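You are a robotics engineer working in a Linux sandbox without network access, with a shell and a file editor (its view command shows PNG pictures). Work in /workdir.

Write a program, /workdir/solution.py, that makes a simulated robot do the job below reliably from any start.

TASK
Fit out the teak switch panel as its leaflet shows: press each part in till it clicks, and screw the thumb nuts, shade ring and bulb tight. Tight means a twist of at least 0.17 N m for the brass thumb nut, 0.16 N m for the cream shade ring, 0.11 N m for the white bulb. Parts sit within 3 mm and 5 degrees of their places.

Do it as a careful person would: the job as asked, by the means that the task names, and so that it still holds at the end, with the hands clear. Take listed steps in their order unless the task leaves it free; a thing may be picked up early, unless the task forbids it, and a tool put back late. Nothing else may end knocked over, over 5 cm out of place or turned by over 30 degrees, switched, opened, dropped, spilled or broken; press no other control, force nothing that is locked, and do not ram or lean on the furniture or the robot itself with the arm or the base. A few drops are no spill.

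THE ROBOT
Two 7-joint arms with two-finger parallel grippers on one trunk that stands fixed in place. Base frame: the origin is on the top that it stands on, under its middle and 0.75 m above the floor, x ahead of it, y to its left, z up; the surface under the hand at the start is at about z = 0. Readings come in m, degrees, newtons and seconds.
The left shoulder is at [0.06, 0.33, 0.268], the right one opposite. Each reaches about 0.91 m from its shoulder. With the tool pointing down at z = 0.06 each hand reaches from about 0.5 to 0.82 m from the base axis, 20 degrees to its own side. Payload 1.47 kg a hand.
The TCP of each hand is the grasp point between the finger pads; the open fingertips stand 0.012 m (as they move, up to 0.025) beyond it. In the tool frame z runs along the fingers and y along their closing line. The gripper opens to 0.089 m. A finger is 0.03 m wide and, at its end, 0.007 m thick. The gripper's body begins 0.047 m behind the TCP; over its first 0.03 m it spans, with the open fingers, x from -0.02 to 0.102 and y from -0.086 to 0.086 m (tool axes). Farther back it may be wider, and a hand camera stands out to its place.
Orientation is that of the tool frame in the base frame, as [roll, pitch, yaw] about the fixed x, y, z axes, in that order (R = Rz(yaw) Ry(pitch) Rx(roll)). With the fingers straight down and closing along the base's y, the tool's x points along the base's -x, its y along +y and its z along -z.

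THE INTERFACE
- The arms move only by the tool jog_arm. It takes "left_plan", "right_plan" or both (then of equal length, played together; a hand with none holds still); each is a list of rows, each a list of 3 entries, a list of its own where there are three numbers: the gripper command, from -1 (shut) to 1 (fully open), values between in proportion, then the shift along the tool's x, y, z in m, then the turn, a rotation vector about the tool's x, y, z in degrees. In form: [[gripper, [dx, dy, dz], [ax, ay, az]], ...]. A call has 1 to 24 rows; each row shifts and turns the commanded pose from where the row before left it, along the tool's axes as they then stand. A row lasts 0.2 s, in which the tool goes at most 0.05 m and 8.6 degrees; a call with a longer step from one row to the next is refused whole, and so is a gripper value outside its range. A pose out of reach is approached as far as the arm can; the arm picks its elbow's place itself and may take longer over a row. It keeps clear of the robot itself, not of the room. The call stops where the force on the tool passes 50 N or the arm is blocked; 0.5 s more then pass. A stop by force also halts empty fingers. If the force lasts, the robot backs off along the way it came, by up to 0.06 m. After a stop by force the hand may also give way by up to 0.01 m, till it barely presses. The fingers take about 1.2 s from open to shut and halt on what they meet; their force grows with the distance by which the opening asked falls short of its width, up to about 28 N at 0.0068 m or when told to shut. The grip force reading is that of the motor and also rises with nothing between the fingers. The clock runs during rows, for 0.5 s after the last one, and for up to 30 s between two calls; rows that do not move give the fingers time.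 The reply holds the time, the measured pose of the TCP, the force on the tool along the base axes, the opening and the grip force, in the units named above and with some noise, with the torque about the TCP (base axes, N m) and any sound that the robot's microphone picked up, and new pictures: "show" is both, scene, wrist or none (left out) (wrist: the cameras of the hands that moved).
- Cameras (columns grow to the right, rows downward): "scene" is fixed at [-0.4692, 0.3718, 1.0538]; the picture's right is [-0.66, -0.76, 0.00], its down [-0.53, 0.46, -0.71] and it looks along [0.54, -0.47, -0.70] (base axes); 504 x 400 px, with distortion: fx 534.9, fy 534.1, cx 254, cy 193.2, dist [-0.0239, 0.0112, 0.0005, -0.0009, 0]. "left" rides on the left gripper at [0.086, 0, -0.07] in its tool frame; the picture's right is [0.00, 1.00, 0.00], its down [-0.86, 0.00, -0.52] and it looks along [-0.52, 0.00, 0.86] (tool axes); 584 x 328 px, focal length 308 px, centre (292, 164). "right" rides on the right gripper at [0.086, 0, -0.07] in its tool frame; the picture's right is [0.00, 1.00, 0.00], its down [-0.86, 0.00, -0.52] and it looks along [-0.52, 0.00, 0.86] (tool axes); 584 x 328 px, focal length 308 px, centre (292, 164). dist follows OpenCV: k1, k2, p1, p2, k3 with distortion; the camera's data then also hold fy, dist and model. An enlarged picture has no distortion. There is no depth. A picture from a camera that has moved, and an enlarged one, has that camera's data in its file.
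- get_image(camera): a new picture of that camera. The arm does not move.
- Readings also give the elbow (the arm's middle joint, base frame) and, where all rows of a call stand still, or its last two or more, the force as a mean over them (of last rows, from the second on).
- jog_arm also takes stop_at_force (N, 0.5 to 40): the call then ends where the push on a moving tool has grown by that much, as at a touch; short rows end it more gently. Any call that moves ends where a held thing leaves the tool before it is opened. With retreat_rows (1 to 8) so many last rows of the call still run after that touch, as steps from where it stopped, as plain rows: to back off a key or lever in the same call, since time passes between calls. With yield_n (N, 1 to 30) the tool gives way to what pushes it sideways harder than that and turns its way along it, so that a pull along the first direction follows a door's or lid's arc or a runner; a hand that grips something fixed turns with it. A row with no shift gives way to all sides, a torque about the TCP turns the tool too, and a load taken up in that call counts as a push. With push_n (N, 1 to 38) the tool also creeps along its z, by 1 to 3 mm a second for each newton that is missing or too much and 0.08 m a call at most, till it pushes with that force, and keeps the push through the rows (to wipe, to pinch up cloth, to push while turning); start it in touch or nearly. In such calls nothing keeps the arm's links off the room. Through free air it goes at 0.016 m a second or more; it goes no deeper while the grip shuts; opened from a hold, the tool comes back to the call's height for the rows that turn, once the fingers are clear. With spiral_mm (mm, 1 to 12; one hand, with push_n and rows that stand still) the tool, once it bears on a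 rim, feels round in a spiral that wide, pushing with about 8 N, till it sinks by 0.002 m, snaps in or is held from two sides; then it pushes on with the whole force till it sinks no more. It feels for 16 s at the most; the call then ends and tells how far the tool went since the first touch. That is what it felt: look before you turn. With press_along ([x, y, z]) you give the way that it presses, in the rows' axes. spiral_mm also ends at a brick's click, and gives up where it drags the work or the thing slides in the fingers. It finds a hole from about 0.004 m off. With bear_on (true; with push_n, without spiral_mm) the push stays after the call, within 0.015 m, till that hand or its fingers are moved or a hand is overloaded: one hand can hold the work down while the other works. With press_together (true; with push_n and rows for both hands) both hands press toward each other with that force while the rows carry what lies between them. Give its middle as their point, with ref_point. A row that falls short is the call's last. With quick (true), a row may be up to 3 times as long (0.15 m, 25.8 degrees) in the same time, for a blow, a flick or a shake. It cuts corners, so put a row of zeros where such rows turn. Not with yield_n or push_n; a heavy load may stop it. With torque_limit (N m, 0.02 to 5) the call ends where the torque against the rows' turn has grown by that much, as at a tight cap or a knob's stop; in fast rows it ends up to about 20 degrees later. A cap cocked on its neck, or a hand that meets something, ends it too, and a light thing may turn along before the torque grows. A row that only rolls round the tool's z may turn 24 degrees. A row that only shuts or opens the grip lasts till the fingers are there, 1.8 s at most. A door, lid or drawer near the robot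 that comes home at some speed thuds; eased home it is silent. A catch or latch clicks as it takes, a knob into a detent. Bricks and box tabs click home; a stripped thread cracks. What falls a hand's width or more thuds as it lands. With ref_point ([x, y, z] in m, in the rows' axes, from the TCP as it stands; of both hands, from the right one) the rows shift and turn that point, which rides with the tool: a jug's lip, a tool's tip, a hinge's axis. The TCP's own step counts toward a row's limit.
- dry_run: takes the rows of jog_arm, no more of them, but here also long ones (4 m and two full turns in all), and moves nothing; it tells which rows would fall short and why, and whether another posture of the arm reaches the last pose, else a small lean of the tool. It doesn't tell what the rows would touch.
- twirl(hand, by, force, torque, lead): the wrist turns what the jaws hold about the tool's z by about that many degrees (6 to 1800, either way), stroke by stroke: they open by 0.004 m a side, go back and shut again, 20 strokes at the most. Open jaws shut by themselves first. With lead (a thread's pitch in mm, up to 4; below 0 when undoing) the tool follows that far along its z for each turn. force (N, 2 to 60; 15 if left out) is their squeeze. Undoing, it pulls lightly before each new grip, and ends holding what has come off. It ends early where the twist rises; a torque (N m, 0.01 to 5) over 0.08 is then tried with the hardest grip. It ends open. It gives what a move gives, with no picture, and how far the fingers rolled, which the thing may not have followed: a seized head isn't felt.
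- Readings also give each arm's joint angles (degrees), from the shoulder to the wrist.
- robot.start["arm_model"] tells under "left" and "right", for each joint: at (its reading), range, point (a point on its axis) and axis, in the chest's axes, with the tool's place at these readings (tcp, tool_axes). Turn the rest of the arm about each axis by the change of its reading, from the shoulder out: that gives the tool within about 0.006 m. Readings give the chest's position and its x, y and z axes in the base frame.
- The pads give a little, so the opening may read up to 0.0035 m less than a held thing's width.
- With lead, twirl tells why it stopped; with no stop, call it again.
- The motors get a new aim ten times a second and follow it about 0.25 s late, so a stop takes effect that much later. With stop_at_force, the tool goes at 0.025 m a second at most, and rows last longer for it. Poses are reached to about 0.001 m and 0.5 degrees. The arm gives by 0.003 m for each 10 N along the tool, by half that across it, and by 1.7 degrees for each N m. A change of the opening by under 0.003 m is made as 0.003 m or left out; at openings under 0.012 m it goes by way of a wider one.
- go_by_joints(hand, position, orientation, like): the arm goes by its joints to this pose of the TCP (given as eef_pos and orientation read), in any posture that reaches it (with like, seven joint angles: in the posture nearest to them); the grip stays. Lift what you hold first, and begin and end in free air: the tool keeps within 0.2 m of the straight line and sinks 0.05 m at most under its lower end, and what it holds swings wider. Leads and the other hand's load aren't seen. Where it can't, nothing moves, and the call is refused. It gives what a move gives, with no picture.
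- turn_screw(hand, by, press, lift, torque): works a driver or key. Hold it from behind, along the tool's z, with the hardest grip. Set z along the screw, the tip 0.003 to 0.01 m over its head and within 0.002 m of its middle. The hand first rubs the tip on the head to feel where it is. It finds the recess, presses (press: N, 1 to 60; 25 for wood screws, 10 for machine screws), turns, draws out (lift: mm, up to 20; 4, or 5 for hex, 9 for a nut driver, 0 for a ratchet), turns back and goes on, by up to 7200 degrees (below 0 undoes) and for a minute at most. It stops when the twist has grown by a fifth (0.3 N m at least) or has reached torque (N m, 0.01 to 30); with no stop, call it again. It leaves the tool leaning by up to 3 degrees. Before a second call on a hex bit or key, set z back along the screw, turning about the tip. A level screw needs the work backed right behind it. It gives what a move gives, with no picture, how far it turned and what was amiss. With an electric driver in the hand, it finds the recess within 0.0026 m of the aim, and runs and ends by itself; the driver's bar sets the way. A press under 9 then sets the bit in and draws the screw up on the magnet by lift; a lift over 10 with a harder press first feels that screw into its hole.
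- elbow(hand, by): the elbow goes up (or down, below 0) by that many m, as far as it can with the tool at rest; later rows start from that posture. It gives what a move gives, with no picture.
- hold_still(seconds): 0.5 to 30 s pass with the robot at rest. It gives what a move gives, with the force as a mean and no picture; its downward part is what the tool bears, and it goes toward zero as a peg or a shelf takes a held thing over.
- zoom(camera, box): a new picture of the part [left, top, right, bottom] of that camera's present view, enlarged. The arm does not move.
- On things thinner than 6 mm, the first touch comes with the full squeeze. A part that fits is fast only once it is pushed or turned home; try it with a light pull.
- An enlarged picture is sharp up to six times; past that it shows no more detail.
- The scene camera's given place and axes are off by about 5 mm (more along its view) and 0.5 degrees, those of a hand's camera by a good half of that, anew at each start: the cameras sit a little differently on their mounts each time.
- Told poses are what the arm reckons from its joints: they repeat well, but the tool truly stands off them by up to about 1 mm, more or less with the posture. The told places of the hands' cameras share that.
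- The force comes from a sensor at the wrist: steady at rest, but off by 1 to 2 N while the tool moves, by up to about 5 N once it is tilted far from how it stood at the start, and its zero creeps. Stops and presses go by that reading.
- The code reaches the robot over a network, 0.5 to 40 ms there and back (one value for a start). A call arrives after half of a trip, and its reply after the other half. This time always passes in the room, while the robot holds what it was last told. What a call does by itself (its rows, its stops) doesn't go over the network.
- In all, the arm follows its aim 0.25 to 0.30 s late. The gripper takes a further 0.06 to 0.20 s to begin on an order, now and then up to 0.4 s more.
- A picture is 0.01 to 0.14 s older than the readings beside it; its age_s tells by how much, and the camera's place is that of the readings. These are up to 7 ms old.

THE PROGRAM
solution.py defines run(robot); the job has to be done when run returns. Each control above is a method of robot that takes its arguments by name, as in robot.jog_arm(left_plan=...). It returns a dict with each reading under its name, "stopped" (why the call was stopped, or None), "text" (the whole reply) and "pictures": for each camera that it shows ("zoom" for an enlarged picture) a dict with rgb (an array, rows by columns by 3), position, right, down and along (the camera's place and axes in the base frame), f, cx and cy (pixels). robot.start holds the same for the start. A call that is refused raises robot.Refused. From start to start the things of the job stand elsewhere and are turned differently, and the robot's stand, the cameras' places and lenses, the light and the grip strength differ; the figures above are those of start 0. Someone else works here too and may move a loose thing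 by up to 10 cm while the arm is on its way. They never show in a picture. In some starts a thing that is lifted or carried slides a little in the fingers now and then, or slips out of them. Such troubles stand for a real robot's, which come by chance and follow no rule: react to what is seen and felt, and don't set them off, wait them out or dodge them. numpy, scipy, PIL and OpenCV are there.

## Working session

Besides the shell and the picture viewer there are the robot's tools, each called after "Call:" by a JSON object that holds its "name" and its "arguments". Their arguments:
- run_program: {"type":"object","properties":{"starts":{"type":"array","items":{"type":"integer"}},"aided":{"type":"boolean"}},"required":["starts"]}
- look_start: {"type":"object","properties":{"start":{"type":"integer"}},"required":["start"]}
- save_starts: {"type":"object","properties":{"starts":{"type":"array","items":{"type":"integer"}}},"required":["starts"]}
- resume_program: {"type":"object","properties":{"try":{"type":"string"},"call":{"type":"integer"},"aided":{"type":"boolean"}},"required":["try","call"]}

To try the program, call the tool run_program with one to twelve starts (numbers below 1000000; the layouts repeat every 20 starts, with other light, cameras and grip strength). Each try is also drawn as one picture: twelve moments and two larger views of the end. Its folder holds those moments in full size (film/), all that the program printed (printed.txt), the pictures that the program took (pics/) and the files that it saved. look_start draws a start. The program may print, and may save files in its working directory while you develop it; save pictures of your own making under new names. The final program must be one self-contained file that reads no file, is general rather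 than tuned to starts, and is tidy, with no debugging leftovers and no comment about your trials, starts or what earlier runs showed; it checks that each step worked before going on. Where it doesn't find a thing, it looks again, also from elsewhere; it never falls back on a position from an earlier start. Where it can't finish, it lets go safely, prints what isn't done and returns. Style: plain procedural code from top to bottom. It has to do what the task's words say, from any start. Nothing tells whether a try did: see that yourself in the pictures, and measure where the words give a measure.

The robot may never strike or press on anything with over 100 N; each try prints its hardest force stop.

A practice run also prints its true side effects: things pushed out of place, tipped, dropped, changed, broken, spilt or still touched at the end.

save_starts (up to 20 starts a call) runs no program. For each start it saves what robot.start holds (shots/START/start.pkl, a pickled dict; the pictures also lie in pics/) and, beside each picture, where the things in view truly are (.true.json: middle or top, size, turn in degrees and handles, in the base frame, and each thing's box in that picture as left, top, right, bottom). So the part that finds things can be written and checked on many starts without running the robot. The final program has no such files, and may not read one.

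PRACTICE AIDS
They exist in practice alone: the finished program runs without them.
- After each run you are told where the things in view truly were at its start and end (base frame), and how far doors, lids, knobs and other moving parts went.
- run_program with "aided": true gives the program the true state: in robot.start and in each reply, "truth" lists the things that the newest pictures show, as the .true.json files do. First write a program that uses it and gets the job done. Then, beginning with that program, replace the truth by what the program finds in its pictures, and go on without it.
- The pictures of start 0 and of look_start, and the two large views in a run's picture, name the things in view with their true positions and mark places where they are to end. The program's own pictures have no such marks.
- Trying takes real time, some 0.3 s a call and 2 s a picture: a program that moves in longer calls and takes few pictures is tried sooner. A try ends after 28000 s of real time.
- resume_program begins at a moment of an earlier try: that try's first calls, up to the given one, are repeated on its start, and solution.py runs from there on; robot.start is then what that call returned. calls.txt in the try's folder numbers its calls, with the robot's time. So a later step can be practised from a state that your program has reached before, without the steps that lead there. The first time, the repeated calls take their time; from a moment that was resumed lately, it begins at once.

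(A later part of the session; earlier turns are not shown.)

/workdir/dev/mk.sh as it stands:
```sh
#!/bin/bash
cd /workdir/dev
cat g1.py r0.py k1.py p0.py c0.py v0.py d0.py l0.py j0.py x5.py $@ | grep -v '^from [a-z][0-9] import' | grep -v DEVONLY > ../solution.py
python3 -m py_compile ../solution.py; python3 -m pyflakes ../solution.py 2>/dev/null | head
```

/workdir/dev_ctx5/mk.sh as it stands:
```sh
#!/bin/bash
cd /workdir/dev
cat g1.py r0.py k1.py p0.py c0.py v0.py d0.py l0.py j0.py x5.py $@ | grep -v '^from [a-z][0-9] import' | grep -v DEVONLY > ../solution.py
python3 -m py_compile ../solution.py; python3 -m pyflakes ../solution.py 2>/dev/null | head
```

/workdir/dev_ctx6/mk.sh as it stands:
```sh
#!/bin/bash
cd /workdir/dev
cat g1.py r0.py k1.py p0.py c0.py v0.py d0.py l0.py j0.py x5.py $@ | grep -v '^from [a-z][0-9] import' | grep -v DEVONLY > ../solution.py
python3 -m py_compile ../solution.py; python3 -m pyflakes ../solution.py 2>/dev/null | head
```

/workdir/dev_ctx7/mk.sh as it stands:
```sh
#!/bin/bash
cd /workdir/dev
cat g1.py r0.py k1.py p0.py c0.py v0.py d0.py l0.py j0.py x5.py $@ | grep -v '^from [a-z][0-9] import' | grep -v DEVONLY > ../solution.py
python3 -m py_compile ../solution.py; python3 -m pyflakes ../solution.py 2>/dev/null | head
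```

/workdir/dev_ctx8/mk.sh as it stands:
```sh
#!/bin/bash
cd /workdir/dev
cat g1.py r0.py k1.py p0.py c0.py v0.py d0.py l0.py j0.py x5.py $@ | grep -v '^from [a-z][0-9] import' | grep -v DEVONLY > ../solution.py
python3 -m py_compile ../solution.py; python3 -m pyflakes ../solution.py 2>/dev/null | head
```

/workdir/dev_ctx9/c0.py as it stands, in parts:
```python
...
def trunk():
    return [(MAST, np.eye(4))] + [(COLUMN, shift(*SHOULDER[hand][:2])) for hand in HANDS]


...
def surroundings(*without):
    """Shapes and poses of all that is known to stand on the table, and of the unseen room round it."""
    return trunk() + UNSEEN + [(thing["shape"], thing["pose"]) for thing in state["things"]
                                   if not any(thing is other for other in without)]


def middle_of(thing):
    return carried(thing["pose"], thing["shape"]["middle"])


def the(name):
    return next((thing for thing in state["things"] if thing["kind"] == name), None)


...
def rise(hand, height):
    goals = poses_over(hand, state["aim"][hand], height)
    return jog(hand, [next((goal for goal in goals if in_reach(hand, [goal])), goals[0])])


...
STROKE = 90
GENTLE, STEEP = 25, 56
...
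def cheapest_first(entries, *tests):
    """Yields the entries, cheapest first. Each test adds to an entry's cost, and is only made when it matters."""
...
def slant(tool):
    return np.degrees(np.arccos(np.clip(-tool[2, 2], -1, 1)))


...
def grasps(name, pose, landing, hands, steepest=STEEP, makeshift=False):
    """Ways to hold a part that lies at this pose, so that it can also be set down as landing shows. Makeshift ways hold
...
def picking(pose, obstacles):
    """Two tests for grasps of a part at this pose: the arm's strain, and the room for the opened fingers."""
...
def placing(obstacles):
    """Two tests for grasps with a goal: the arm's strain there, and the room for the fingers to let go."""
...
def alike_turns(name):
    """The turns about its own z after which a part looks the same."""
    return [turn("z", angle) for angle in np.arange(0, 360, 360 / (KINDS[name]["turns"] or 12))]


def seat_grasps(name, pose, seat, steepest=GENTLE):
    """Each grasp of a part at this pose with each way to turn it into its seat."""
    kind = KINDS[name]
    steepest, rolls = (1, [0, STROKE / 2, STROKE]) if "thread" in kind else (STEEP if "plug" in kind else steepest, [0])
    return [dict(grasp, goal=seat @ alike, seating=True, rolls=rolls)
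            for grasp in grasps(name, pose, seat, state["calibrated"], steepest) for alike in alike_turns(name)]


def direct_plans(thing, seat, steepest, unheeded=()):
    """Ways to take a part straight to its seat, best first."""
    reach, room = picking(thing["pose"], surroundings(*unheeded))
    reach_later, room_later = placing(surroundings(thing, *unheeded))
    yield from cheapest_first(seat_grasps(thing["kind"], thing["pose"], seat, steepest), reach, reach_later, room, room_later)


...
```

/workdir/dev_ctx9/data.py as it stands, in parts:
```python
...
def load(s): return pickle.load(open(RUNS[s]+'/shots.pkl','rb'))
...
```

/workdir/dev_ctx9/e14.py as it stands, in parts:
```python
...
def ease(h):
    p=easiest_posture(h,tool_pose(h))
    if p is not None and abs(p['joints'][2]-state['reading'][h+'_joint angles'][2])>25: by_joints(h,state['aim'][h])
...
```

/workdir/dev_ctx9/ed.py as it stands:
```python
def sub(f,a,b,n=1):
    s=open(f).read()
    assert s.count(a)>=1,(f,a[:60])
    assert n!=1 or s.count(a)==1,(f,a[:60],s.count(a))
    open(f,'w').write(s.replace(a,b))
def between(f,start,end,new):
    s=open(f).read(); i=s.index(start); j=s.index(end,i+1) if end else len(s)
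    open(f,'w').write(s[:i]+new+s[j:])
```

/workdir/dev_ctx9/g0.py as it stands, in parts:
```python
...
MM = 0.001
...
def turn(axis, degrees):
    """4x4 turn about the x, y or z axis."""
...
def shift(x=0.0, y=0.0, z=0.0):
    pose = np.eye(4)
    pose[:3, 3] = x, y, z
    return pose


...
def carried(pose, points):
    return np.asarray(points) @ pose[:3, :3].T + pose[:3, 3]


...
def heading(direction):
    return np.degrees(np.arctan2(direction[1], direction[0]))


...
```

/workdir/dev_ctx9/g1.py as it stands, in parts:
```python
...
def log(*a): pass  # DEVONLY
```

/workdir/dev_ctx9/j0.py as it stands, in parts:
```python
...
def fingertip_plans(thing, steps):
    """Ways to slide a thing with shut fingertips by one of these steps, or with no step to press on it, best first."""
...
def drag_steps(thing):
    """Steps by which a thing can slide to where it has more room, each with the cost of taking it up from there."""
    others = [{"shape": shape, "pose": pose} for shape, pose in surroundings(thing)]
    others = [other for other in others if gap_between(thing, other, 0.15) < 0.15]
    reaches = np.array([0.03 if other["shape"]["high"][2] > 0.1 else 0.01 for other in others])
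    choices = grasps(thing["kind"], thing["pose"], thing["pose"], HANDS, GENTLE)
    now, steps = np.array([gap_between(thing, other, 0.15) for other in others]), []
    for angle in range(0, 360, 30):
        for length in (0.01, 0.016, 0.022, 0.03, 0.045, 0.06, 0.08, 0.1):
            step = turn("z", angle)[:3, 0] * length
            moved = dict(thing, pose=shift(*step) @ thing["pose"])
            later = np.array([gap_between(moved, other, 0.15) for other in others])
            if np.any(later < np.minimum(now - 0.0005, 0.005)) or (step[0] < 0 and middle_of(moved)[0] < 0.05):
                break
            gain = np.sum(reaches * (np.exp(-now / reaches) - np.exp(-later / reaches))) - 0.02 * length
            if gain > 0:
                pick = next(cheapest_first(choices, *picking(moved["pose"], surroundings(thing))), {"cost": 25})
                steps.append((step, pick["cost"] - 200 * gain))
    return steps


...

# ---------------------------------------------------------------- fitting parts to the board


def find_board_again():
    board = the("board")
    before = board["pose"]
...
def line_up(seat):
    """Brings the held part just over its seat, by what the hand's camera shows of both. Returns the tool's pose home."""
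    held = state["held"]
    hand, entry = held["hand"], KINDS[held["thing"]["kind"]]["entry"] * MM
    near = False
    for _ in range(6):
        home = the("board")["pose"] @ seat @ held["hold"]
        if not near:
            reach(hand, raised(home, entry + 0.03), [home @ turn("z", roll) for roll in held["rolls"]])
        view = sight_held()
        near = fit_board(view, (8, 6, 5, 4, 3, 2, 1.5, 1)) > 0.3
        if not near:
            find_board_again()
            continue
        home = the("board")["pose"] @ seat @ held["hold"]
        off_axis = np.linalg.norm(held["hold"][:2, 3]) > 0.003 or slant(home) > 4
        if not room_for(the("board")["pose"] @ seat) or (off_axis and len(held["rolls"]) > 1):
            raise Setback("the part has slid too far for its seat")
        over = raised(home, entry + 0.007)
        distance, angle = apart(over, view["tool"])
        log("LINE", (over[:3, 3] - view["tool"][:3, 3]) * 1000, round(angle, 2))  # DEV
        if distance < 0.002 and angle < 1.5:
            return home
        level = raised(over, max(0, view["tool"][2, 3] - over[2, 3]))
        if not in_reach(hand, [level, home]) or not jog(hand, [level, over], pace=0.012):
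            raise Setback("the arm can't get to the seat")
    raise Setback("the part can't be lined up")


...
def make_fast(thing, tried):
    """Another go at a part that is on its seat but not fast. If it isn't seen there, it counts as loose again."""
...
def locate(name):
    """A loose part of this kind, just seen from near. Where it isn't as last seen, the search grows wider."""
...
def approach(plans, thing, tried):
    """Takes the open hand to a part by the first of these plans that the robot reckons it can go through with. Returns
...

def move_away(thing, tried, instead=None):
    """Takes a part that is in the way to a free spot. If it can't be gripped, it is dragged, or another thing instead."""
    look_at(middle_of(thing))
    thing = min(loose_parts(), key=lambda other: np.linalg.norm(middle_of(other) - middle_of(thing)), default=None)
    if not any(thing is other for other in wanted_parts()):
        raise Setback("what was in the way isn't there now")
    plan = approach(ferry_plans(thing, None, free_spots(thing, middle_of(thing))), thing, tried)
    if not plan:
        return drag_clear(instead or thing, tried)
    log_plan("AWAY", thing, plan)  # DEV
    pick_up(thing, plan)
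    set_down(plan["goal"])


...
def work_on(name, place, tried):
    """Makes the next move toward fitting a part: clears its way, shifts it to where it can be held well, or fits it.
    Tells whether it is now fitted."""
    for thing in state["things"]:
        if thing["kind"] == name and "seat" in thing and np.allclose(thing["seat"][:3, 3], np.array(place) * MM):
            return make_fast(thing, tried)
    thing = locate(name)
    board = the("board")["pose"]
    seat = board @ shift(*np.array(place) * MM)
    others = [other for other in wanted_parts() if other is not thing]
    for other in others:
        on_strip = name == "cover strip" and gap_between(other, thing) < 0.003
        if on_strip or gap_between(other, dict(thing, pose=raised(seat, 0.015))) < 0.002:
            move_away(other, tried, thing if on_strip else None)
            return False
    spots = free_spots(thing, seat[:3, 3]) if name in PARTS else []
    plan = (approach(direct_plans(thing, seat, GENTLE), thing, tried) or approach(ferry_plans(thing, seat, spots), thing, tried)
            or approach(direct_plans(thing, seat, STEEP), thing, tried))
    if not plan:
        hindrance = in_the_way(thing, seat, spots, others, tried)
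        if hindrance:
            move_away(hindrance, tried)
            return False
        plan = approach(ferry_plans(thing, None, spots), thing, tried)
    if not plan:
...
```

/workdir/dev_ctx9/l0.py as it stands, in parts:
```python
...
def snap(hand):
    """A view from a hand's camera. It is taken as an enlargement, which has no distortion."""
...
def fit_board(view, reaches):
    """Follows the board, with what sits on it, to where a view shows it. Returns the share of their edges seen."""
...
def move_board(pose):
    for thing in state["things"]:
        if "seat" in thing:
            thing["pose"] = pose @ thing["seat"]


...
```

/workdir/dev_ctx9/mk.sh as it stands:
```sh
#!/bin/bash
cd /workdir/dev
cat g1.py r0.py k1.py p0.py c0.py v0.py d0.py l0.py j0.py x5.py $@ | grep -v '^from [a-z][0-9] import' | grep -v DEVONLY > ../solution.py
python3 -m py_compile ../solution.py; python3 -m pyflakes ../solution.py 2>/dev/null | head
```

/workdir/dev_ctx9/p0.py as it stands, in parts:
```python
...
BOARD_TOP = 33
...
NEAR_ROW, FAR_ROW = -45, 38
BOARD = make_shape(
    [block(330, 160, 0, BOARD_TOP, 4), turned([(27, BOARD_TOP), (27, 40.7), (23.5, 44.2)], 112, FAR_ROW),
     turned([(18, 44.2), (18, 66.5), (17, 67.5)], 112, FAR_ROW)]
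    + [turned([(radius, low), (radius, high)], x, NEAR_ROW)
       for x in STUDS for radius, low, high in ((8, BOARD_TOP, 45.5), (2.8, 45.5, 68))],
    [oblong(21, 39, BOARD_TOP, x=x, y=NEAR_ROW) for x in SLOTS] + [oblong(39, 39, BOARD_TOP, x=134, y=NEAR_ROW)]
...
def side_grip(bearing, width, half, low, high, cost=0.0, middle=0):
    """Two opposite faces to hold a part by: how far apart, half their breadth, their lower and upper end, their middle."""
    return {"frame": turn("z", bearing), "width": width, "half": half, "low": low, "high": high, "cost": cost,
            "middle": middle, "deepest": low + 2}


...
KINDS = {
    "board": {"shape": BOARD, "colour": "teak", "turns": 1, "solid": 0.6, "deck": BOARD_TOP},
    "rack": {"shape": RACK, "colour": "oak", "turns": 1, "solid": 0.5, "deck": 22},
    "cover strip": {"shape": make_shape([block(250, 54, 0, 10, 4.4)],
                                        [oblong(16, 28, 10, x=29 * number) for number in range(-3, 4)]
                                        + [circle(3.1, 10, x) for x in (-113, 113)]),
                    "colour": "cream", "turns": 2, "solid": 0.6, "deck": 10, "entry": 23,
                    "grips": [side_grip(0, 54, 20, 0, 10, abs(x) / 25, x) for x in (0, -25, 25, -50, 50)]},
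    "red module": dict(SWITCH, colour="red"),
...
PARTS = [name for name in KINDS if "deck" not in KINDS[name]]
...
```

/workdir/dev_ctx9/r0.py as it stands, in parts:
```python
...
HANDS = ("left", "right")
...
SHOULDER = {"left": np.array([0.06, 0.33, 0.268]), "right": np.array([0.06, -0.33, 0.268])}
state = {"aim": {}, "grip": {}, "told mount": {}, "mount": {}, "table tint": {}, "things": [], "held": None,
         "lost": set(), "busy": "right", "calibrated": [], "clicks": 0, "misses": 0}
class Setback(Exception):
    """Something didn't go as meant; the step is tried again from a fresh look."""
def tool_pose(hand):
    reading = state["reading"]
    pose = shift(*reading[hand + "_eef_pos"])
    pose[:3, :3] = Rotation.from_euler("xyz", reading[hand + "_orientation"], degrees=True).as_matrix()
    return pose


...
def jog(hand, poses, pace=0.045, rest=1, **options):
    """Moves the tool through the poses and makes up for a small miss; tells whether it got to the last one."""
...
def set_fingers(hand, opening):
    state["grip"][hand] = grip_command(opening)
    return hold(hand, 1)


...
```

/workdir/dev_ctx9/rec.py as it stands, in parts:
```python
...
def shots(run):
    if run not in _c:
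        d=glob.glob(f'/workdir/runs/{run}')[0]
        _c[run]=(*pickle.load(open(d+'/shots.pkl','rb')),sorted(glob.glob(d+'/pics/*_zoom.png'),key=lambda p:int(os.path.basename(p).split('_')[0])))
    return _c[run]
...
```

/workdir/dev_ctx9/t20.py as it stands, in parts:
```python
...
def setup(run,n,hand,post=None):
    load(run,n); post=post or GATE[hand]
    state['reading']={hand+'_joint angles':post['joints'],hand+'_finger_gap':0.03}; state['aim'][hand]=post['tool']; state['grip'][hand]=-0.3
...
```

```bash
cd /workdir/runs; f=041_start104/log.txt; n=$(grep -n "didn't come up" $f | cut -d: -f1); sed -n "$((n-10)),$((n+12))p" $f | cut -c1-210; echo ......; n=$(grep -n "stopped over the table" $f | cut -d: -f1); sed -n "$((n-14)),$((n+14))p" $f | cut -c1-260; echo ......;  n=$(grep -n "^FOOT" $f | cut -d: -f1); sed -n "$((n-26)),$((n+22))p" $f | cut -c1-210
```

```text
REHEARSED left 2.1 True
  t478 jog l 404.4 -41.1 99.6 | -179.9 -0.3 -86.0 F 0.1 -0.7 -0.2 T 0.11 0.03 -0.01 g 0.0699 0.0 q 50 16 -3 119 1 44 -40   
PLAN cover strip left seat True c2.1 w54 o70 s0/0 a0 [ 0.404 -0.041  0.005] [0.224 0.011 0.046]
  t478 jog l 404.3 -41.0 99.9 | -179.8 -0.4 -85.9 F 0.2 -1.0 -0.3 T 0.15 0.03 0.00 g 0.0699 0.1 q 50 16 -3 119 1 44 -40   
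SHOT 55
HOVER cover strip sure 0.92 share 0.92 [ 0.43  -0.525  0.   ] 0.1
  t480 jog l 404.7 -41.5 56.9 | 179.8 0.0 -85.9 F 0.3 -1.1 -0.1 T 0.17 0.05 -0.01 g 0.0699 0.0 q 49 22 -2 120 2 39 -40   
  t481 jog l 405.1 -41.7 24.8 | 179.8 0.0 -85.9 F 0.1 -0.8 -0.1 T 0.13 0.03 -0.01 g 0.0699 0.1 q 49 26 -2 120 2 35 -40 {'stop_at_force': 5}  
  t483 jog l 405.0 -41.8 24.9 | 179.7 0.0 -85.9 F -0.3 -0.8 0.3 T -0.08 0.00 -0.05 g 0.054 27.7 q 49 26 -2 120 2 35 -40   
  t484 jog l 405.0 -41.8 75.4 | 179.9 0.0 -86.0 F -0.1 -0.8 -0.3 T 0.13 0.00 -0.01 g 0.017 1.7 q 49 19 -2 119 1 42 -40  STOP ['stopped in row 3 (left hand): the held thing left the tool; the commanded pose is n
SETBACK cover strip the cover strip didn't come up
  t486 jog l 405.0 -41.8 75.3 | 179.9 0.0 -86.0 F 0.0 -0.7 -0.1 T 0.12 0.02 -0.01 g 0.0 20.9 q 49 19 -2 119 1 42 -40   
  t487 jog l 405.0 -41.7 115.7 | 179.9 0.0 -86.0 F -0.1 -1.0 0.0 T 0.17 0.00 -0.01 g 0.0 21.5 q 48 15 -2 118 1 47 -39   
  t488 jog l 405.1 -41.3 149.9 | 179.8 0.1 -85.9 F -0.5 -0.2 -0.2 T 0.07 -0.04 -0.01 g 0.0699 0.1 q 48 12 -1 115 0 53 -39   
  t490 go_ l 388.9 -13.7 199.3 | 179.7 -31.0 -60.0 F 0.5 -0.7 -0.2 T 0.10 0.06 0.00 g 0.0884 0.2 q 47 -12 -1 146 26 17 -37   
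  t491 jog l 389.0 -14.0 199.2 | 179.7 -31.0 -60.1 F 0.4 -0.8 0.1 T 0.13 0.07 0.00 g 0.0884 0.0 q 47 -11 -1 146 26 17 -37   
  t492 jog l 389.0 -14.0 199.2 | 179.7 -31.0 -60.1 F 0.4 -0.9 0.0 T 0.13 0.06 0.01 g 0.0884 0.0 q 47 -12 -1 146 26 17 -37   
SHOT 56
SPOT [ 0.428 -0.144  0.015] ('knob', 0.26)
SPOT [ 0.4   -0.148  0.015] ('knob', 0.35)
SPOT [0.385 0.061 0.015] None
SPOT [0.412 0.064 0.015] None
SPOT [ 0.429 -0.111  0.015] None
......
  t1827 jog r 436.0 -258.0 95.0 | -179.9 -32.2 63.3 F -0.4 0.1 0.0 T -0.02 -0.05 -0.03 g 0.0429 0.1 q -11 -7 13 154 64 33 -116   
SHOT 123
HOVER night light sure 0.69 share 0.82 [-0.745  0.409  0.   ] 0.2
  t1828 jog r 446.7 -238.2 59.0 | -180.0 -31.7 63.4 F -0.5 0.0 0.2 T -0.03 -0.09 -0.04 g 0.0429 0.1 q -8 2 15 150 72 27 -123   
  t1830 jog r 454.0 -222.2 31.1 | -180.0 -31.7 63.5 F -0.6 0.1 0.2 T -0.03 -0.07 -0.05 g 0.0429 0.1 q -6 10 17 147 81 23 -130 {'stop_at_force': 5}  
  t1831 jog r 453.8 -222.3 31.0 | 179.9 -31.7 63.5 F -0.6 0.0 0.4 T -0.04 -0.08 -0.05 g 0.0359 27.9 q -6 10 17 147 81 23 -130   
  t1832 jog r 454.4 -222.0 81.8 | -180.0 -31.6 63.5 F -0.4 -0.1 -0.5 T 0.01 -0.05 -0.03 g 0.0359 28.4 q -6 -1 16 150 68 28 -115   
  t1834 jog r 454.0 -222.3 149.5 | 179.9 -31.5 63.5 F -0.3 -0.1 -0.2 T -0.01 -0.03 -0.03 g 0.0359 27.8 q -8 -13 15 150 54 37 -100   
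  t1838 go_ r 386.8 250.2 150.1 | 180.0 -31.9 0.1 F -0.5 -0.2 -0.1 T 0.02 -0.05 0.01 g 0.0359 27.8 q 80 36 -14 88 -29 48 86   
  t1839 jog r 387.1 249.8 66.0 | 180.0 -31.9 0.1 F -0.3 -0.3 -0.1 T 0.02 -0.03 0.02 g 0.0359 27.7 q 80 43 -15 90 -31 40 92   
  t1840 jog r 387.0 249.9 66.3 | 180.0 -31.9 0.1 F -0.4 -0.2 -0.3 T 0.01 -0.05 0.01 g 0.0359 27.7 q 80 43 -15 90 -31 40 92   
SHOT 124
HELD night light [-0.55  0.59  1.32] [ 0.  -0.1 -0. ] 0.74 1
  t1842 jog r 386.7 251.2 45.5 | 180.0 -32.1 0.0 F -0.2 -0.2 -0.1 T 0.02 -0.04 0.01 g 0.0 2.2 q 80 46 -16 90 -31 38 93  STOP ['stopped in row 2 (right hand): the held thing left the tool; the commanded pose is now the measured one']
SETBACK night light the arm was stopped over the table
  t1842 jog r 386.6 250.6 45.0 | 179.9 -32.1 0.0 F -0.1 -0.3 0.0 T 0.02 -0.02 0.01 g 0.0 22.1 q 80 46 -16 90 -31 38 93  STOP ['stopped in row 1 (right hand): the held thing left the tool; the commanded pose is now the measured one']
  t1843 jog r 387.3 250.8 85.6 | 180.0 -32.1 0.0 F -0.5 -0.1 -0.3 T -0.01 -0.08 0.00 g 0.0 23.0 q 80 41 -15 90 -31 42 91   
  t1844 jog r 349.0 248.2 140.7 | -179.9 -30.8 -0.3 F 0.1 -0.1 0.3 T 0.00 0.05 0.00 g 0.0759 0.1 q 82 34 -14 92 -29 49 90   
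  t1845 jog r 348.9 248.4 140.8 | -179.9 -30.8 -0.3 F -0.1 0.0 0.3 T -0.02 0.01 -0.01 g 0.0888 0.0 q 82 34 -14 92 -29 49 90   
  t1846 jog r 348.9 248.4 140.8 | -179.9 -30.8 -0.3 F -0.1 0.0 0.3 T -0.02 0.01 -0.01 g 0.0888 0.1 q 82 34 -14 92 -29 49 90   
SHOT 125
SPOT [0.407 0.247 0.015] ('night light', 0.64)
LOOK night light [0.387 0.251 0.031] [('night light', 0.64, 0.0, [25.0, -2.0, -18.0], [])]
  t1848 jog r 348.9 248.4 140.8 | -179.9 -30.8 -0.3 F 0.0 0.0 0.3 T -0.01 0.02 0.00 g 0.0522 0.1 q 82 34 -14 92 -29 49 90   
REHEARSED right 12.2 True
  t1852 go_ r 454.8 208.4 150.3 | -179.8 -34.9 136.1 F -0.3 0.1 0.3 T -0.04 -0.05 -0.02 g 0.0522 0.0 q 37 46 10 69 30 70 -104   
  t1853 jog r 454.6 208.4 94.3 | -179.8 -35.0 136.3 F -0.6 0.0 0.2 T -0.03 -0.08 -0.03 g 0.0522 0.2 q 37 50 10 71 30 65 -107   
PLAN night light right seat True c12.2 w36 o52 s35/55 a0 [0.412 0.249 0.013] [ 0.306 -0.049  0.029]
  t1854 jog r 454.7 208.4 94.7 | -179.9 -34.9 136.3 F -0.7 0.1 0.2 T -0.03 -0.09 -0.04 g 0.0522 0.0 q 37 50 10 71 30 65 -107   
......
  t1654 jog l 75.1 -65.4 82.7 | -180.0 12.0 -59.7 F 0.7 -0.1 -1.2 T 0.07 0.14 -0.01 g 0.0281 28.0 q 136 11 -51 133 18 53 13   
  t1655 jog l 74.7 -65.4 149.7 | -179.9 12.0 -59.7 F 0.9 0.1 -1.2 T 0.03 0.17 0.00 g 0.0281 27.8 q 137 -0 -52 129 6 62 22   
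  t1657 go_ l 216.8 -156.1 149.9 | 179.8 11.9 -121.6 F 0.7 0.0 -1.2 T 0.06 0.11 0.00 g 0.0281 28.1 q 66 19 11 105 -13 66 -39   
  t1658 jog l 216.7 -155.9 119.1 | 179.8 12.0 -121.5 F 0.9 0.1 -1.0 T 0.05 0.13 0.00 g 0.0281 27.8 q 66 21 11 107 -14 62 -38   
  t1659 jog l 216.8 -156.3 118.7 | 179.8 12.0 -121.5 F 0.8 0.0 -1.1 T 0.05 0.11 0.00 g 0.0281 27.6 q 66 21 11 107 -14 61 -38   
SHOT 108
HELD knob [-0.65  0.03  0.57] [0.  0.1 0. ] 0.7 1
BOARD [ 1.11  1.96 -0.3 ] 0.65
LINE [  0.025   1.752 -22.56 ] 0.62
  t1661 jog l 216.5 -153.6 95.8 | -179.7 12.0 -122.3 F 0.7 0.0 -1.0 T 0.05 0.10 0.00 g 0.0281 27.5 q 66 23 11 109 -16 58 -37   
  t1661 jog l 216.5 -153.7 96.1 | -179.7 12.0 -122.3 F 0.7 0.0 -1.0 T 0.06 0.10 0.00 g 0.0281 27.6 q 66 23 11 109 -16 58 -37   
SHOT 109
HELD knob [-0.18 -0.01  0.23] [-0.  -0.1  0. ] 0.72 1
BOARD [ 0.3   0.06 -0.08] 0.65
LINE [ 0.334 -0.858  0.227] 0.38
  t1663 jog l 217.5 -155.3 88.1 | 179.8 12.0 -122.4 F 0.8 0.0 -1.0 T 0.04 0.12 0.01 g 0.0278 28.0 q 65 24 11 109 -16 57 -37 {'stop_at_force': 7.0} STOP 
  t1665 jog l 216.4 -155.9 82.4 | 179.7 12.1 -122.0 F -0.9 1.1 10.1 T 0.09 0.17 0.01 g 0.0278 27.8 q 65 25 11 109 -16 57 -36 {'push_n': 12, 'yield_n': 1}  
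LOW [-0.434 -1.342  4.073]
  t1667 jog l 215.9 -156.0 81.2 | -179.8 11.9 -121.9 F 0.7 0.7 17.3 T 0.05 0.12 -0.02 g 0.0278 27.9 q 65 24 11 109 -16 56 -36 {'push_n': 19, 'yield_n': 1}  
  t1668 jog l 215.9 -156.0 74.2 | -179.6 11.8 -121.8 F 0.8 1.0 22.6 T 0.09 0.12 -0.01 g 0.0278 27.7 q 66 25 11 110 -16 55 -36 {'push_n': 26, 'yield_n': 1}  
  t1670 jog l 215.9 -155.8 72.4 | 180.0 11.4 -122.0 F 1.1 -1.3 22.8 T -0.04 0.23 0.03 g 0.0278 28.1 q 65 25 11 110 -16 54 -36 {'push_n': 26, 'yield_n': 1}  
  t1672 jog l 215.9 -155.7 72.3 | -179.8 11.1 -122.1 F 0.5 0.1 32.4 T 0.03 0.36 0.00 g 0.0278 27.9 q 65 25 11 110 -16 54 -36 {'push_n': 33, 'yield_n': 1}  
PRESSED [-0.934 -1.142 -6.027] 0
  t1673 jog l 216.0 -155.7 72.3 | -179.8 11.0 -122.1 F 0.5 0.2 32.3 T -0.01 0.38 -0.01 g 0.0278 28.0 q 65 25 11 110 -16 54 -36   
SHOT 110
HELD knob [0.86 0.05 2.28] [-0.  27.6  0. ] 0.4 31
FOOT [ 3.483 -6.093 -7.237] 28.650942047871084
  t1675 jog l 215.8 -155.5 72.2 | -179.9 11.2 -122.1 F 0.8 0.0 -1.0 T 0.04 0.12 0.01 g 0.0363 0.0 q 65 25 12 110 -16 54 -36   
  t1676 jog l 213.7 -148.3 111.1 | 178.9 12.5 -122.4 F 0.7 0.0 -1.1 T 0.07 0.10 0.01 g 0.0363 0.2 q 64 21 12 108 -14 61 -38   
SETTLE 0.0226 2.0
  t1677 jog l 213.6 -148.0 111.6 | 178.9 12.5 -122.4 F 0.8 0.0 -1.1 T 0.06 0.11 0.00 g 0.0363 0.2 q 64 21 12 108 -14 61 -38   
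  t1678 jog l 216.2 -155.4 131.9 | -179.7 11.0 -122.1 F 0.8 0.1 -1.0 T 0.03 0.12 0.00 g 0.0363 0.1 q 64 19 13 108 -14 62 -38   
  t1679 jog l 216.2 -155.4 131.8 | -179.7 11.0 -122.1 F 0.8 0.0 -1.1 T 0.04 0.12 0.00 g 0.0363 0.0 q 64 19 13 108 -14 62 -38   
SHOT 111
BOARD [ 0.39  0.16 -0.13] 0.66
SEEN knob [(1.5, 0.69), (1.9, 0.67), (6.3, 0.42), (9.8, 0.31)]
  t1682 jog l 216.2 -155.4 131.8 | -179.7 11.0 -122.1 F 0.8 0.1 -1.0 T 0.03 0.11 -0.01 g 0.0 20.3 q 64 19 13 108 -14 62 -38   
  t1682 jog l 216.1 -155.6 150.6 | -179.7 10.9 -122.1 F 0.8 0.0 -1.1 T 0.05 0.12 0.00 g 0.0 20.8 q 64 18 13 106 -13 64 -39   
  t1684 go_ l 218.3 -152.5 147.7 | -179.9 -0.1 -149.9 F 0.9 0.6 -0.8 T -0.07 0.14 -0.03 g 0.0 19.9 q 72 12 -1 116 0 52 -78   
  t1685 jog l 218.0 -152.9 147.6 | -180.0 -0.1 -149.9 F 0.8 0.0 -1.1 T 0.02 0.13 -0.02 g 0.0 20.0 q 72 12 -1 116 0 52 -78   
  t1689 jog l 218.2 -152.7 90.8 | -180.0 -0.1 -149.9 F 0.6 0.4 0.0 T 0.02 0.12 -0.03 g 0.0 22.2 q 72 18 0 118 0 44 -78 {'stop_at_force': 4} STOP 
  t1691 jog l 218.1 -152.4 89.3 | -179.4 -0.1 -149.9 F -0.2 1.3 19.4 T 0.07 0.15 -0.02 g 0.0 22.3 q 71 18 0 119 -0 43 -78 {'push_n': 20, 'yield_n': 1}  ['heard: snap']
TOP -0.4833077474097891 1
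  t1692 jog l 216.0 -147.4 135.8 | 179.3 0.1 -149.9 F 0.5 0.1 -1.2 T 0.01 0.10 -0.02 g 0.0 20.4 q 71 13 1 117 -0 51 -78   
SETTLE 0.0145 1.3
  t1693 jog l 216.1 -147.5 135.6 | 179.3 0.1 -149.9 F 0.5 0.1 -1.2 T 0.01 0.09 -0.02 g 0.0 20.7 q 71 13 1 117 -0 51 -78   
  t1694 jog l 218.0 -153.1 148.9 | -179.3 0.0 -149.9 F 0.7 0.1 -1.2 T 0.01 0.12 -0.03 g 0.0 20.2 q 70 12 2 116 -1 51 -78   
  t1696 jog l 218.0 -153.1 148.8 | -179.3 0.0 -149.9 F 0.5 0.1 -1.3 T 0.01 0.10 -0.03 g 0.0888 0.0 q 70 12 2 116 -1 51 -78   
  t1697 jog l 218.0 -153.1 148.8 | -179.3 0.0 -149.9 F 0.7 0.1 -1.2 T 0.01 0.11 -0.03 g 0.0888 0.1 q 70 12 2 116 -1 51 -78   
```

```bash
cd /workdir/dev; python3 - <<'E'
from ed import *
sub('p0.py','''    "board": {"shape": BOARD, "colour": "teak", "turns": 1, "solid": 0.6, "deck": BOARD_TOP},''',
'''    "board": {"shape": BOARD, "colour": "teak", "turns": 1, "solid": 0.6, "deck": BOARD_TOP,
              "grips": [dict(side_grip(0, 36, 2, 46, 66), frame=shift(112 * MM, FAR_ROW * MM) @ turn("z", bearing))
                        for bearing in range(0, 180, 30)]},''')
sub('c0.py','''def seat_grasps(name, pose, seat, steepest=GENTLE):
    """Each grasp of a part at this pose with each way to turn it into its seat."""
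    kind = KINDS[name]
    steepest, rolls = (1, [0, STROKE / 2, STROKE]) if "thread" in kind else (STEEP if "plug" in kind else steepest, [0])
    return [dict(grasp, goal=seat @ alike, seating=True, rolls=rolls)
            for grasp in grasps(name, pose, seat, state["calibrated"], steepest) for alike in alike_turns(name)]
''','''def upright_step(hand, seat):
    """The least step that brings a seat to where an arm, neither folded up nor stretched out, works upright with ease."""
    line = (seat[:3, 3] - SHOULDER[hand]) * [1, 1, 0]
    return line * (np.clip(np.linalg.norm(line), 0.208, 0.695) / np.linalg.norm(line) - 1)


def screwing_hands(seat, slack):
    return [hand for hand in state["calibrated"] if np.linalg.norm(upright_step(hand, seat)) < slack]


def seat_grasps(name, pose, seat, steepest=GENTLE):
    """Each grasp of a part at this pose with each way to turn it into its seat."""
    hands, rolls = state["calibrated"], [0]
    if "thread" in KINDS[name]:
        hands, rolls, steepest = screwing_hands(seat, 0.014), [0, STROKE / 2, STROKE], 1
    return [dict(grasp, goal=seat @ alike, seating=True, rolls=rolls) for alike in alike_turns(name)
            for grasp in grasps(name, pose, seat, hands, STEEP if "plug" in KINDS[name] else steepest)]
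''')
sub('c0.py','''    return [dict(grasp, goal=seat @ alike, seating=True, rolls=rolls) for alike in alike_turns(name)
            for grasp in grasps(name, pose, seat, hands, STEEP if "plug" in KINDS[name] else steepest)]
''','''    return [dict(grasp, goal=seat @ alike, seating=True, rolls=rolls)
            for grasp in grasps(name, pose, seat, hands, STEEP if "plug" in KINDS[name] else steepest)
            for alike in alike_turns(name)]
''')
sub('j0.py','''            if gain > 0:
                pick = next(cheapest_first(choices, *picking(moved["pose"], surroundings(thing))), {"cost": 25})
                steps.append((step, pick["cost"] - 200 * gain))
''','''            if gain > 0 or length > 0.04:
                pick = next(cheapest_first(choices, *picking(moved["pose"], surroundings(thing))), None)
                steps += [(step, (1.5 * pick["cost"] if pick else 25) - 200 * gain)] if pick or gain > 0 else []
''')
sub('j0.py','''def move_away(thing, tried, instead=None):''','''def slide_board(seat, tried):
    """Takes the board by its lamp holder and slides it a little, so that a hand can work upright at a seat."""
    board = the("board")
    step = min((upright_step(hand, seat) for hand in state["calibrated"]), key=np.linalg.norm)
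    plans = [dict(grasp, goal=shift(*step) @ board["pose"])
             for grasp in grasps("board", board["pose"], board["pose"], state["calibrated"], GENTLE)]
    plan = approach(cheapest_first(plans, *picking(board["pose"], surroundings()), *placing(trunk())), board, tried)
    if not plan or np.linalg.norm(step) > 0.04 or fit_board(snap(plan["hand"]), WIDE_SEARCH) <= 0.3:
        raise Setback("the board can't be brought within reach")
    hand, tool = plan["hand"], board["pose"] @ plan["hold"]
    log("SLIDE", hand, step, round(slant(tool)))  # DEV
    if jog(hand, [tool @ shift(z=-0.032)], rest=0) and jog(hand, [tool], stop_at_force=5):
        set_fingers(hand, 0)
        jog(hand, [shift(*step) @ tool], pace=0.004, stop_at_force=15)
        set_fingers(hand, plan["opening"])
        move_board(shift(*(tool_pose(hand) - tool)[:2, 3]) @ board["pose"])
    rise(hand, 0.07)
    if fit_board(snap(hand), WIDE_SEARCH) <= 0.3:
        find_board_again()


def move_away(thing, tried, instead=None):''')
sub('j0.py','fit_board(view, (8, 6, 5, 4, 3, 2, 1.5, 1)) > 0.3','fit_board(view, WIDE_SEARCH) > 0.3')
sub('j0.py','''# ---------------------------------------------------------------- fitting parts to the board

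''','''# ---------------------------------------------------------------- fitting parts to the board

WIDE_SEARCH = (8, 6, 5, 4, 3, 2, 1.5, 1)

''')
sub('j0.py','''    for thing in state["things"]:
        if thing["kind"] == name and "seat" in thing and np.allclose(thing["seat"][:3, 3], np.array(place) * MM):
            return make_fast(thing, tried)
    thing = locate(name)
    board = the("board")["pose"]
    seat = board @ shift(*np.array(place) * MM)
''','''    board = the("board")["pose"]
    seat = board @ shift(*np.array(place) * MM)
    if "thread" in KINDS[name] and not screwing_hands(seat, 0.011):
        slide_board(seat, tried)
        return False
    for thing in state["things"]:
        if thing["kind"] == name and "seat" in thing and np.allclose(thing["seat"][:3, 3], np.array(place) * MM):
            return make_fast(thing, tried)
    thing = locate(name)
''')
E
cat > t25.py <<'E'
from t20 import *
for run,n in (('041_start13',52),('041_start104',53),('041_start118',53)):
    setup(run,n,'left'); th=the('cover strip'); print(run,n,middle_of(th),round(heading(th['pose'][:,0]),1))
    t0=time.time(); st=drag_steps(th); print(time.time()-t0,len(st)); print([(s.round(3).tolist(),round(c,1)) for s,c in sorted(st,key=lambda s:s[1])[:5]])
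    for p in itertools.islice(fingertip_plans(th,st),0,9,3): print('  drag',p['hand'],round(p['cost'],1),p['step'],round(slant(p['tool'])),p['on top'])
setup('041_start11',72,'right'); board=the('board'); seat=board['pose']@shift(83*MM,-45*MM,56*MM)
step = min((upright_step(hand, seat) for hand in state["calibrated"]), key=np.linalg.norm); print(step,screwing_hands(seat,0.011))
plans = [dict(grasp, goal=shift(*step) @ board["pose"]) for grasp in grasps("board", board["pose"], board["pose"], state["calibrated"], GENTLE)]
for p in itertools.islice(cheapest_first(plans, *picking(board["pose"], surroundings()), *placing(trunk())),4): print(p['hand'],p['cost'],p['hold'][:3,3],p['opening'],slant(p['hold']))
E
OMP_NUM_THREADS=1 python3 t25.py | head -60
```

```text
041_start13 52 [ 0.425 -0.22   0.005] 89.8
12.28033447265625 11
[([-0.011, 0.019, 0.0], 24.5), ([-0.009, 0.005, 0.0], 24.5), ([-0.01, 0.0, 0.0], 24.5), ([-0.008, 0.014, 0.0], 24.5), ([-0.009, -0.005, 0.0], 24.6)]
  drag left 26.3 [-0.008  0.014  0.   ] 0 True
  drag left 26.4 [-0.005  0.009  0.   ] 0 True
  drag left 26.4 [-0.008  0.014  0.   ] 0 True
041_start104 53 [ 0.44  -0.02   0.005] 88.3
11.13137173652649 29
[([-0.039, -0.023, 0.0], 1.0), ([-0.03, 0.0, 0.0], 1.1), ([-0.022, 0.0, 0.0], 1.1), ([-0.026, -0.015, 0.0], 1.2), ([-0.026, 0.015, 0.0], 1.3)]
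  drag left 2.6 [-0.039 -0.023  0.   ] 0 True
  drag left 2.7 [-0.026 -0.015  0.   ] 0 True
  drag left 2.7 [-0.039 -0.023  0.   ] 0 True
041_start118 53 [ 0.444 -0.301  0.005] 88.4
6.635432004928589 22
[([-0.019, 0.011, 0.0], -0.3), ([-0.019, -0.011, 0.0], -0.2), ([-0.022, 0.0, 0.0], -0.2), ([-0.016, 0.0, 0.0], -0.2), ([-0.015, 0.026, 0.0], 0.0)]
  drag right 2.4 [-0.019  0.011  0.   ] 0 True
  drag right 2.4 [-0.019 -0.011  0.   ] 0 True
  drag right 2.6 [-0.019 -0.011  0.   ] 0 True
[ 0.014 -0.01  -0.   ] []
right 1.4119585188437427 [0.112 0.038 0.072] 0.052 0.0
right 1.4127926508782678 [0.112 0.038 0.072] 0.052 0.0
right 1.4132280696229802 [0.112 0.038 0.072] 0.052 0.0
right 1.4172083662448385 [0.112 0.038 0.072] 0.052 0.0
```

```bash
cd /workdir/dev; grep -n "def find_stands" -A22 d0.py; cat > t25.py <<'E'
from t20 import *
setup('041_start13',52,'left'); th=the('cover strip'); st=the('stand')
for t in state['things']:
    if t['kind']=='stand': print(carried(t['pose'],t['shape']['points']).round(3).tolist())
ch=grasps('cover strip',th['pose'],th['pose'],HANDS,GENTLE)
for dx in (0,-0.004,-0.008):
  for dy in (-0.14,-0.1,-0.06,0.03,0.06,0.08,0.1,0.14):
    p=next(cheapest_first(ch,*picking(shift(dx,dy)@th['pose'],surroundings(th))),None); print(dx,dy,p and (round(p['cost'],1),p['hold'][:3,3],p['opening']))
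E
OMP_NUM_THREADS=1 python3 t25.py | head -60; python3 - <<'E'
import json,glob
for f in glob.glob('/workdir/shots/13/pics/*scene*.true.json'):
    for t in json.load(open(f))['things']:
        if 'leaflet' in t['name'] or 'stand' in t['name']: print(t)
E
```

```text
263:def find_stands(sheets):
264-    """The leaflets on their sloping stands: wide white patches that rise from the far side of the table."""
265-    stands = []
266-    for places in patches(grown(grown(sheets & (CELLS[..., 0] > 0.35), 2), -2), 0.006):
267-        rows, counts = np.unique(places[:, 0], return_counts=True)
268-        front = rows[np.argmax(counts > 0.5 * np.percentile(counts, 70))] - CELL
269-        low, high = places[places[:, 0] > front + 0.12, 1].min(initial=9), places[places[:, 0] > front + 0.12, 1].max(initial=-9)
270-        if high - low > 0.03:
271-            stands.append(clutter(np.array([[front + x, y, z] for y in (low, high)
272-                                            for x, z in ((0, 0), (0, 0.01), (0.145, 0.26), (0.25, 0))]), "stand"))
273-    return stands
274-
275-
276-def footprint(thing):
277-    """The table's cells under a thing."""
278-    corners = (carried(thing["pose"], thing["shape"]["points"])[:, 1::-1] - CELLS[0, 0, 1::-1]) / CELL
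279-    return cv2.fillConvexPoly(np.zeros(CELLS.shape[:2], np.uint8), cv2.convexHull(corners.round().astype(np.int32)), 1) > 0
280-
281-
282-def near_cells(place, radius):
283-    return np.linalg.norm(CELLS[..., :2] - place[:2], axis=2) < radius
284-
285-
[[0.468, -0.455, 0.0], [0.468, -0.455, 0.01], [0.613, -0.455, 0.26], [0.718, -0.455, 0.0], [0.468, -0.008, 0.0], [0.468, -0.008, 0.01], [0.613, -0.008, 0.26], [0.718, -0.008, 0.0]]
[[0.486, 0.412, 0.0], [0.486, 0.412, 0.01], [0.631, 0.412, 0.26], [0.736, 0.412, 0.0], [0.486, 0.712, 0.0], [0.486, 0.712, 0.01], [0.631, 0.712, 0.26], [0.736, 0.712, 0.0]]
0 -0.14 None
0 -0.1 None
0 -0.06 None
0 0.03 None
0 0.06 None
0 0.08 None
0 0.1 None
0 0.14 None
-0.004 -0.14 None
-0.004 -0.1 None
-0.004 -0.06 None
-0.004 0.03 None
-0.004 0.06 None
-0.004 0.08 None
-0.004 0.1 None
-0.004 0.14 None
-0.008 -0.14 None
-0.008 -0.1 None
-0.008 -0.06 None
-0.008 0.03 None
-0.008 0.06 None
-0.008 0.08 None
-0.008 0.1 None
-0.008 0.14 None
```

```bash
cd /workdir/dev; python3 - <<'E'
from ed import *
sub('p0.py','''[side_grip(0, 54, 20, 0, 10, abs(x) / 25, x) for x in (0, -25, 25, -50, 50)]''','''[side_grip(0, 54, 20, 0, 10, (x / 35) ** 2 + abs(x) / 100, x) for x in range(-100, 101, 25)]''')
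sub('j0.py','''    for angle in range(0, 360, 30):
        for length in (0.01, 0.016, 0.022, 0.03, 0.045, 0.06, 0.08, 0.1):''','''    for angle in range(0, 360, 30 if thing["kind"] in PARTS else 15):
        for length in (0.01, 0.016, 0.022, 0.03, 0.045, 0.06, 0.08, 0.1):''')
E
cat > t25.py <<'E'
from t20 import *
for run,n in (('041_start13',52),('041_start13',53),('041_start13',57)):
    setup(run,n,'left'); th=the('cover strip'); print(run,n,middle_of(th),round(heading(th['pose'][:,0]),1))
    seat=the('board')['pose']@shift(-30*MM,-45*MM,46*MM)
    p=next(direct_plans(th,seat,GENTLE),None); print('direct',p and (p['cost'],p['hold'][:3,3]))
    t0=time.time(); st=drag_steps(th); print(time.time()-t0,len(st)); print([(s.round(3).tolist(),round(c,1)) for s,c in sorted(st,key=lambda s:s[1])[:5]])
    for p in itertools.islice(fingertip_plans(th,st),0,9,3): print('  drag',p['hand'],round(p['cost'],1),p['step'],round(slant(p['tool'])),p['on top'])
E
OMP_NUM_THREADS=1 python3 t25.py | head -60
```

```text
041_start13 52 [ 0.425 -0.22   0.005] 89.8
direct None
74.65065336227417 28
[([-0.016, 0.058, 0.0], 19.9), ([-0.012, 0.043, 0.0], 24.5), ([-0.011, 0.019, 0.0], 24.5), ([-0.011, 0.011, 0.0], 24.5), ([-0.01, 0.003, 0.0], 24.5)]
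  drag left 21.9 [-0.016  0.058  0.   ] 0 True
  drag left 22.1 [-0.016  0.058  0.   ] 0 True
  drag left 22.5 [-0.016  0.058  0.   ] 0 True
041_start13 53 [ 0.417 -0.207  0.005] 89.6
direct None
27.2313015460968 2
[([-0.004, 0.015, 0.0], 15.4), ([-0.003, 0.01, 0.0], 25.0)]
  drag left 17.4 [-0.004  0.015  0.   ] 0 True
  drag left 17.5 [-0.004  0.015  0.   ] 0 True
  drag left 18.0 [-0.004  0.015  0.   ] 0 True
041_start13 57 [ 0.413 -0.172  0.005] 90.0
direct (9.794989263654559, array([0.075, 0.   , 0.025]))
22.830411195755005 2
[([0.0, 0.045, 0.0], 8.5), ([-0.0, -0.045, 0.0], 22.1)]
  drag left 10.6 [0.    0.045 0.   ] 0 True
  drag left 10.6 [0.    0.045 0.   ] 0 True
  drag left 11.1 [0.    0.045 0.   ] 0 True
```

```bash
cd /workdir/dev; cat > xe.py <<'E'
_run=run
def run(robot):
    y=next(t for t in robot.start['truth'] if t['name']=='teak board')['centre'][1]
    if min(abs(y-v) for v in (-0.019,-0.449,-0.239))<0.0015:
        KINDS['cover strip']['grips']=[g for g in KINDS['cover strip']['grips'] if abs(g['middle'])==100]; log('FORCED end grip')
    _run(robot)
E
python3 - <<'E'
import pickle
S=pickle.load(open('/workdir/runs/041_start13/shots.pkl','rb'))[0]
print(type(S[0]['truth']), str(S[0]['truth'])[:300])
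E
./mk.sh xe.py
```

```text
<class 'list'> [{'name': 'teak board', 'centre': [0.292, -0.222, 0.034], 'size': [0.33, 0.16, 0.068], 'yaw': -87.0, 'tilt': 0, 'foot_top_z': [0.0, 0.068]}, {'name': 'cream cover strip', 'centre': [0.425, -0.22, 0.005], 'size': [0.25, 0.054, 0.01], 'yaw': -90.0, 'tilt': 0, 'foot_top_z': [0.0, 0.01]}, {'name': 'red 
```

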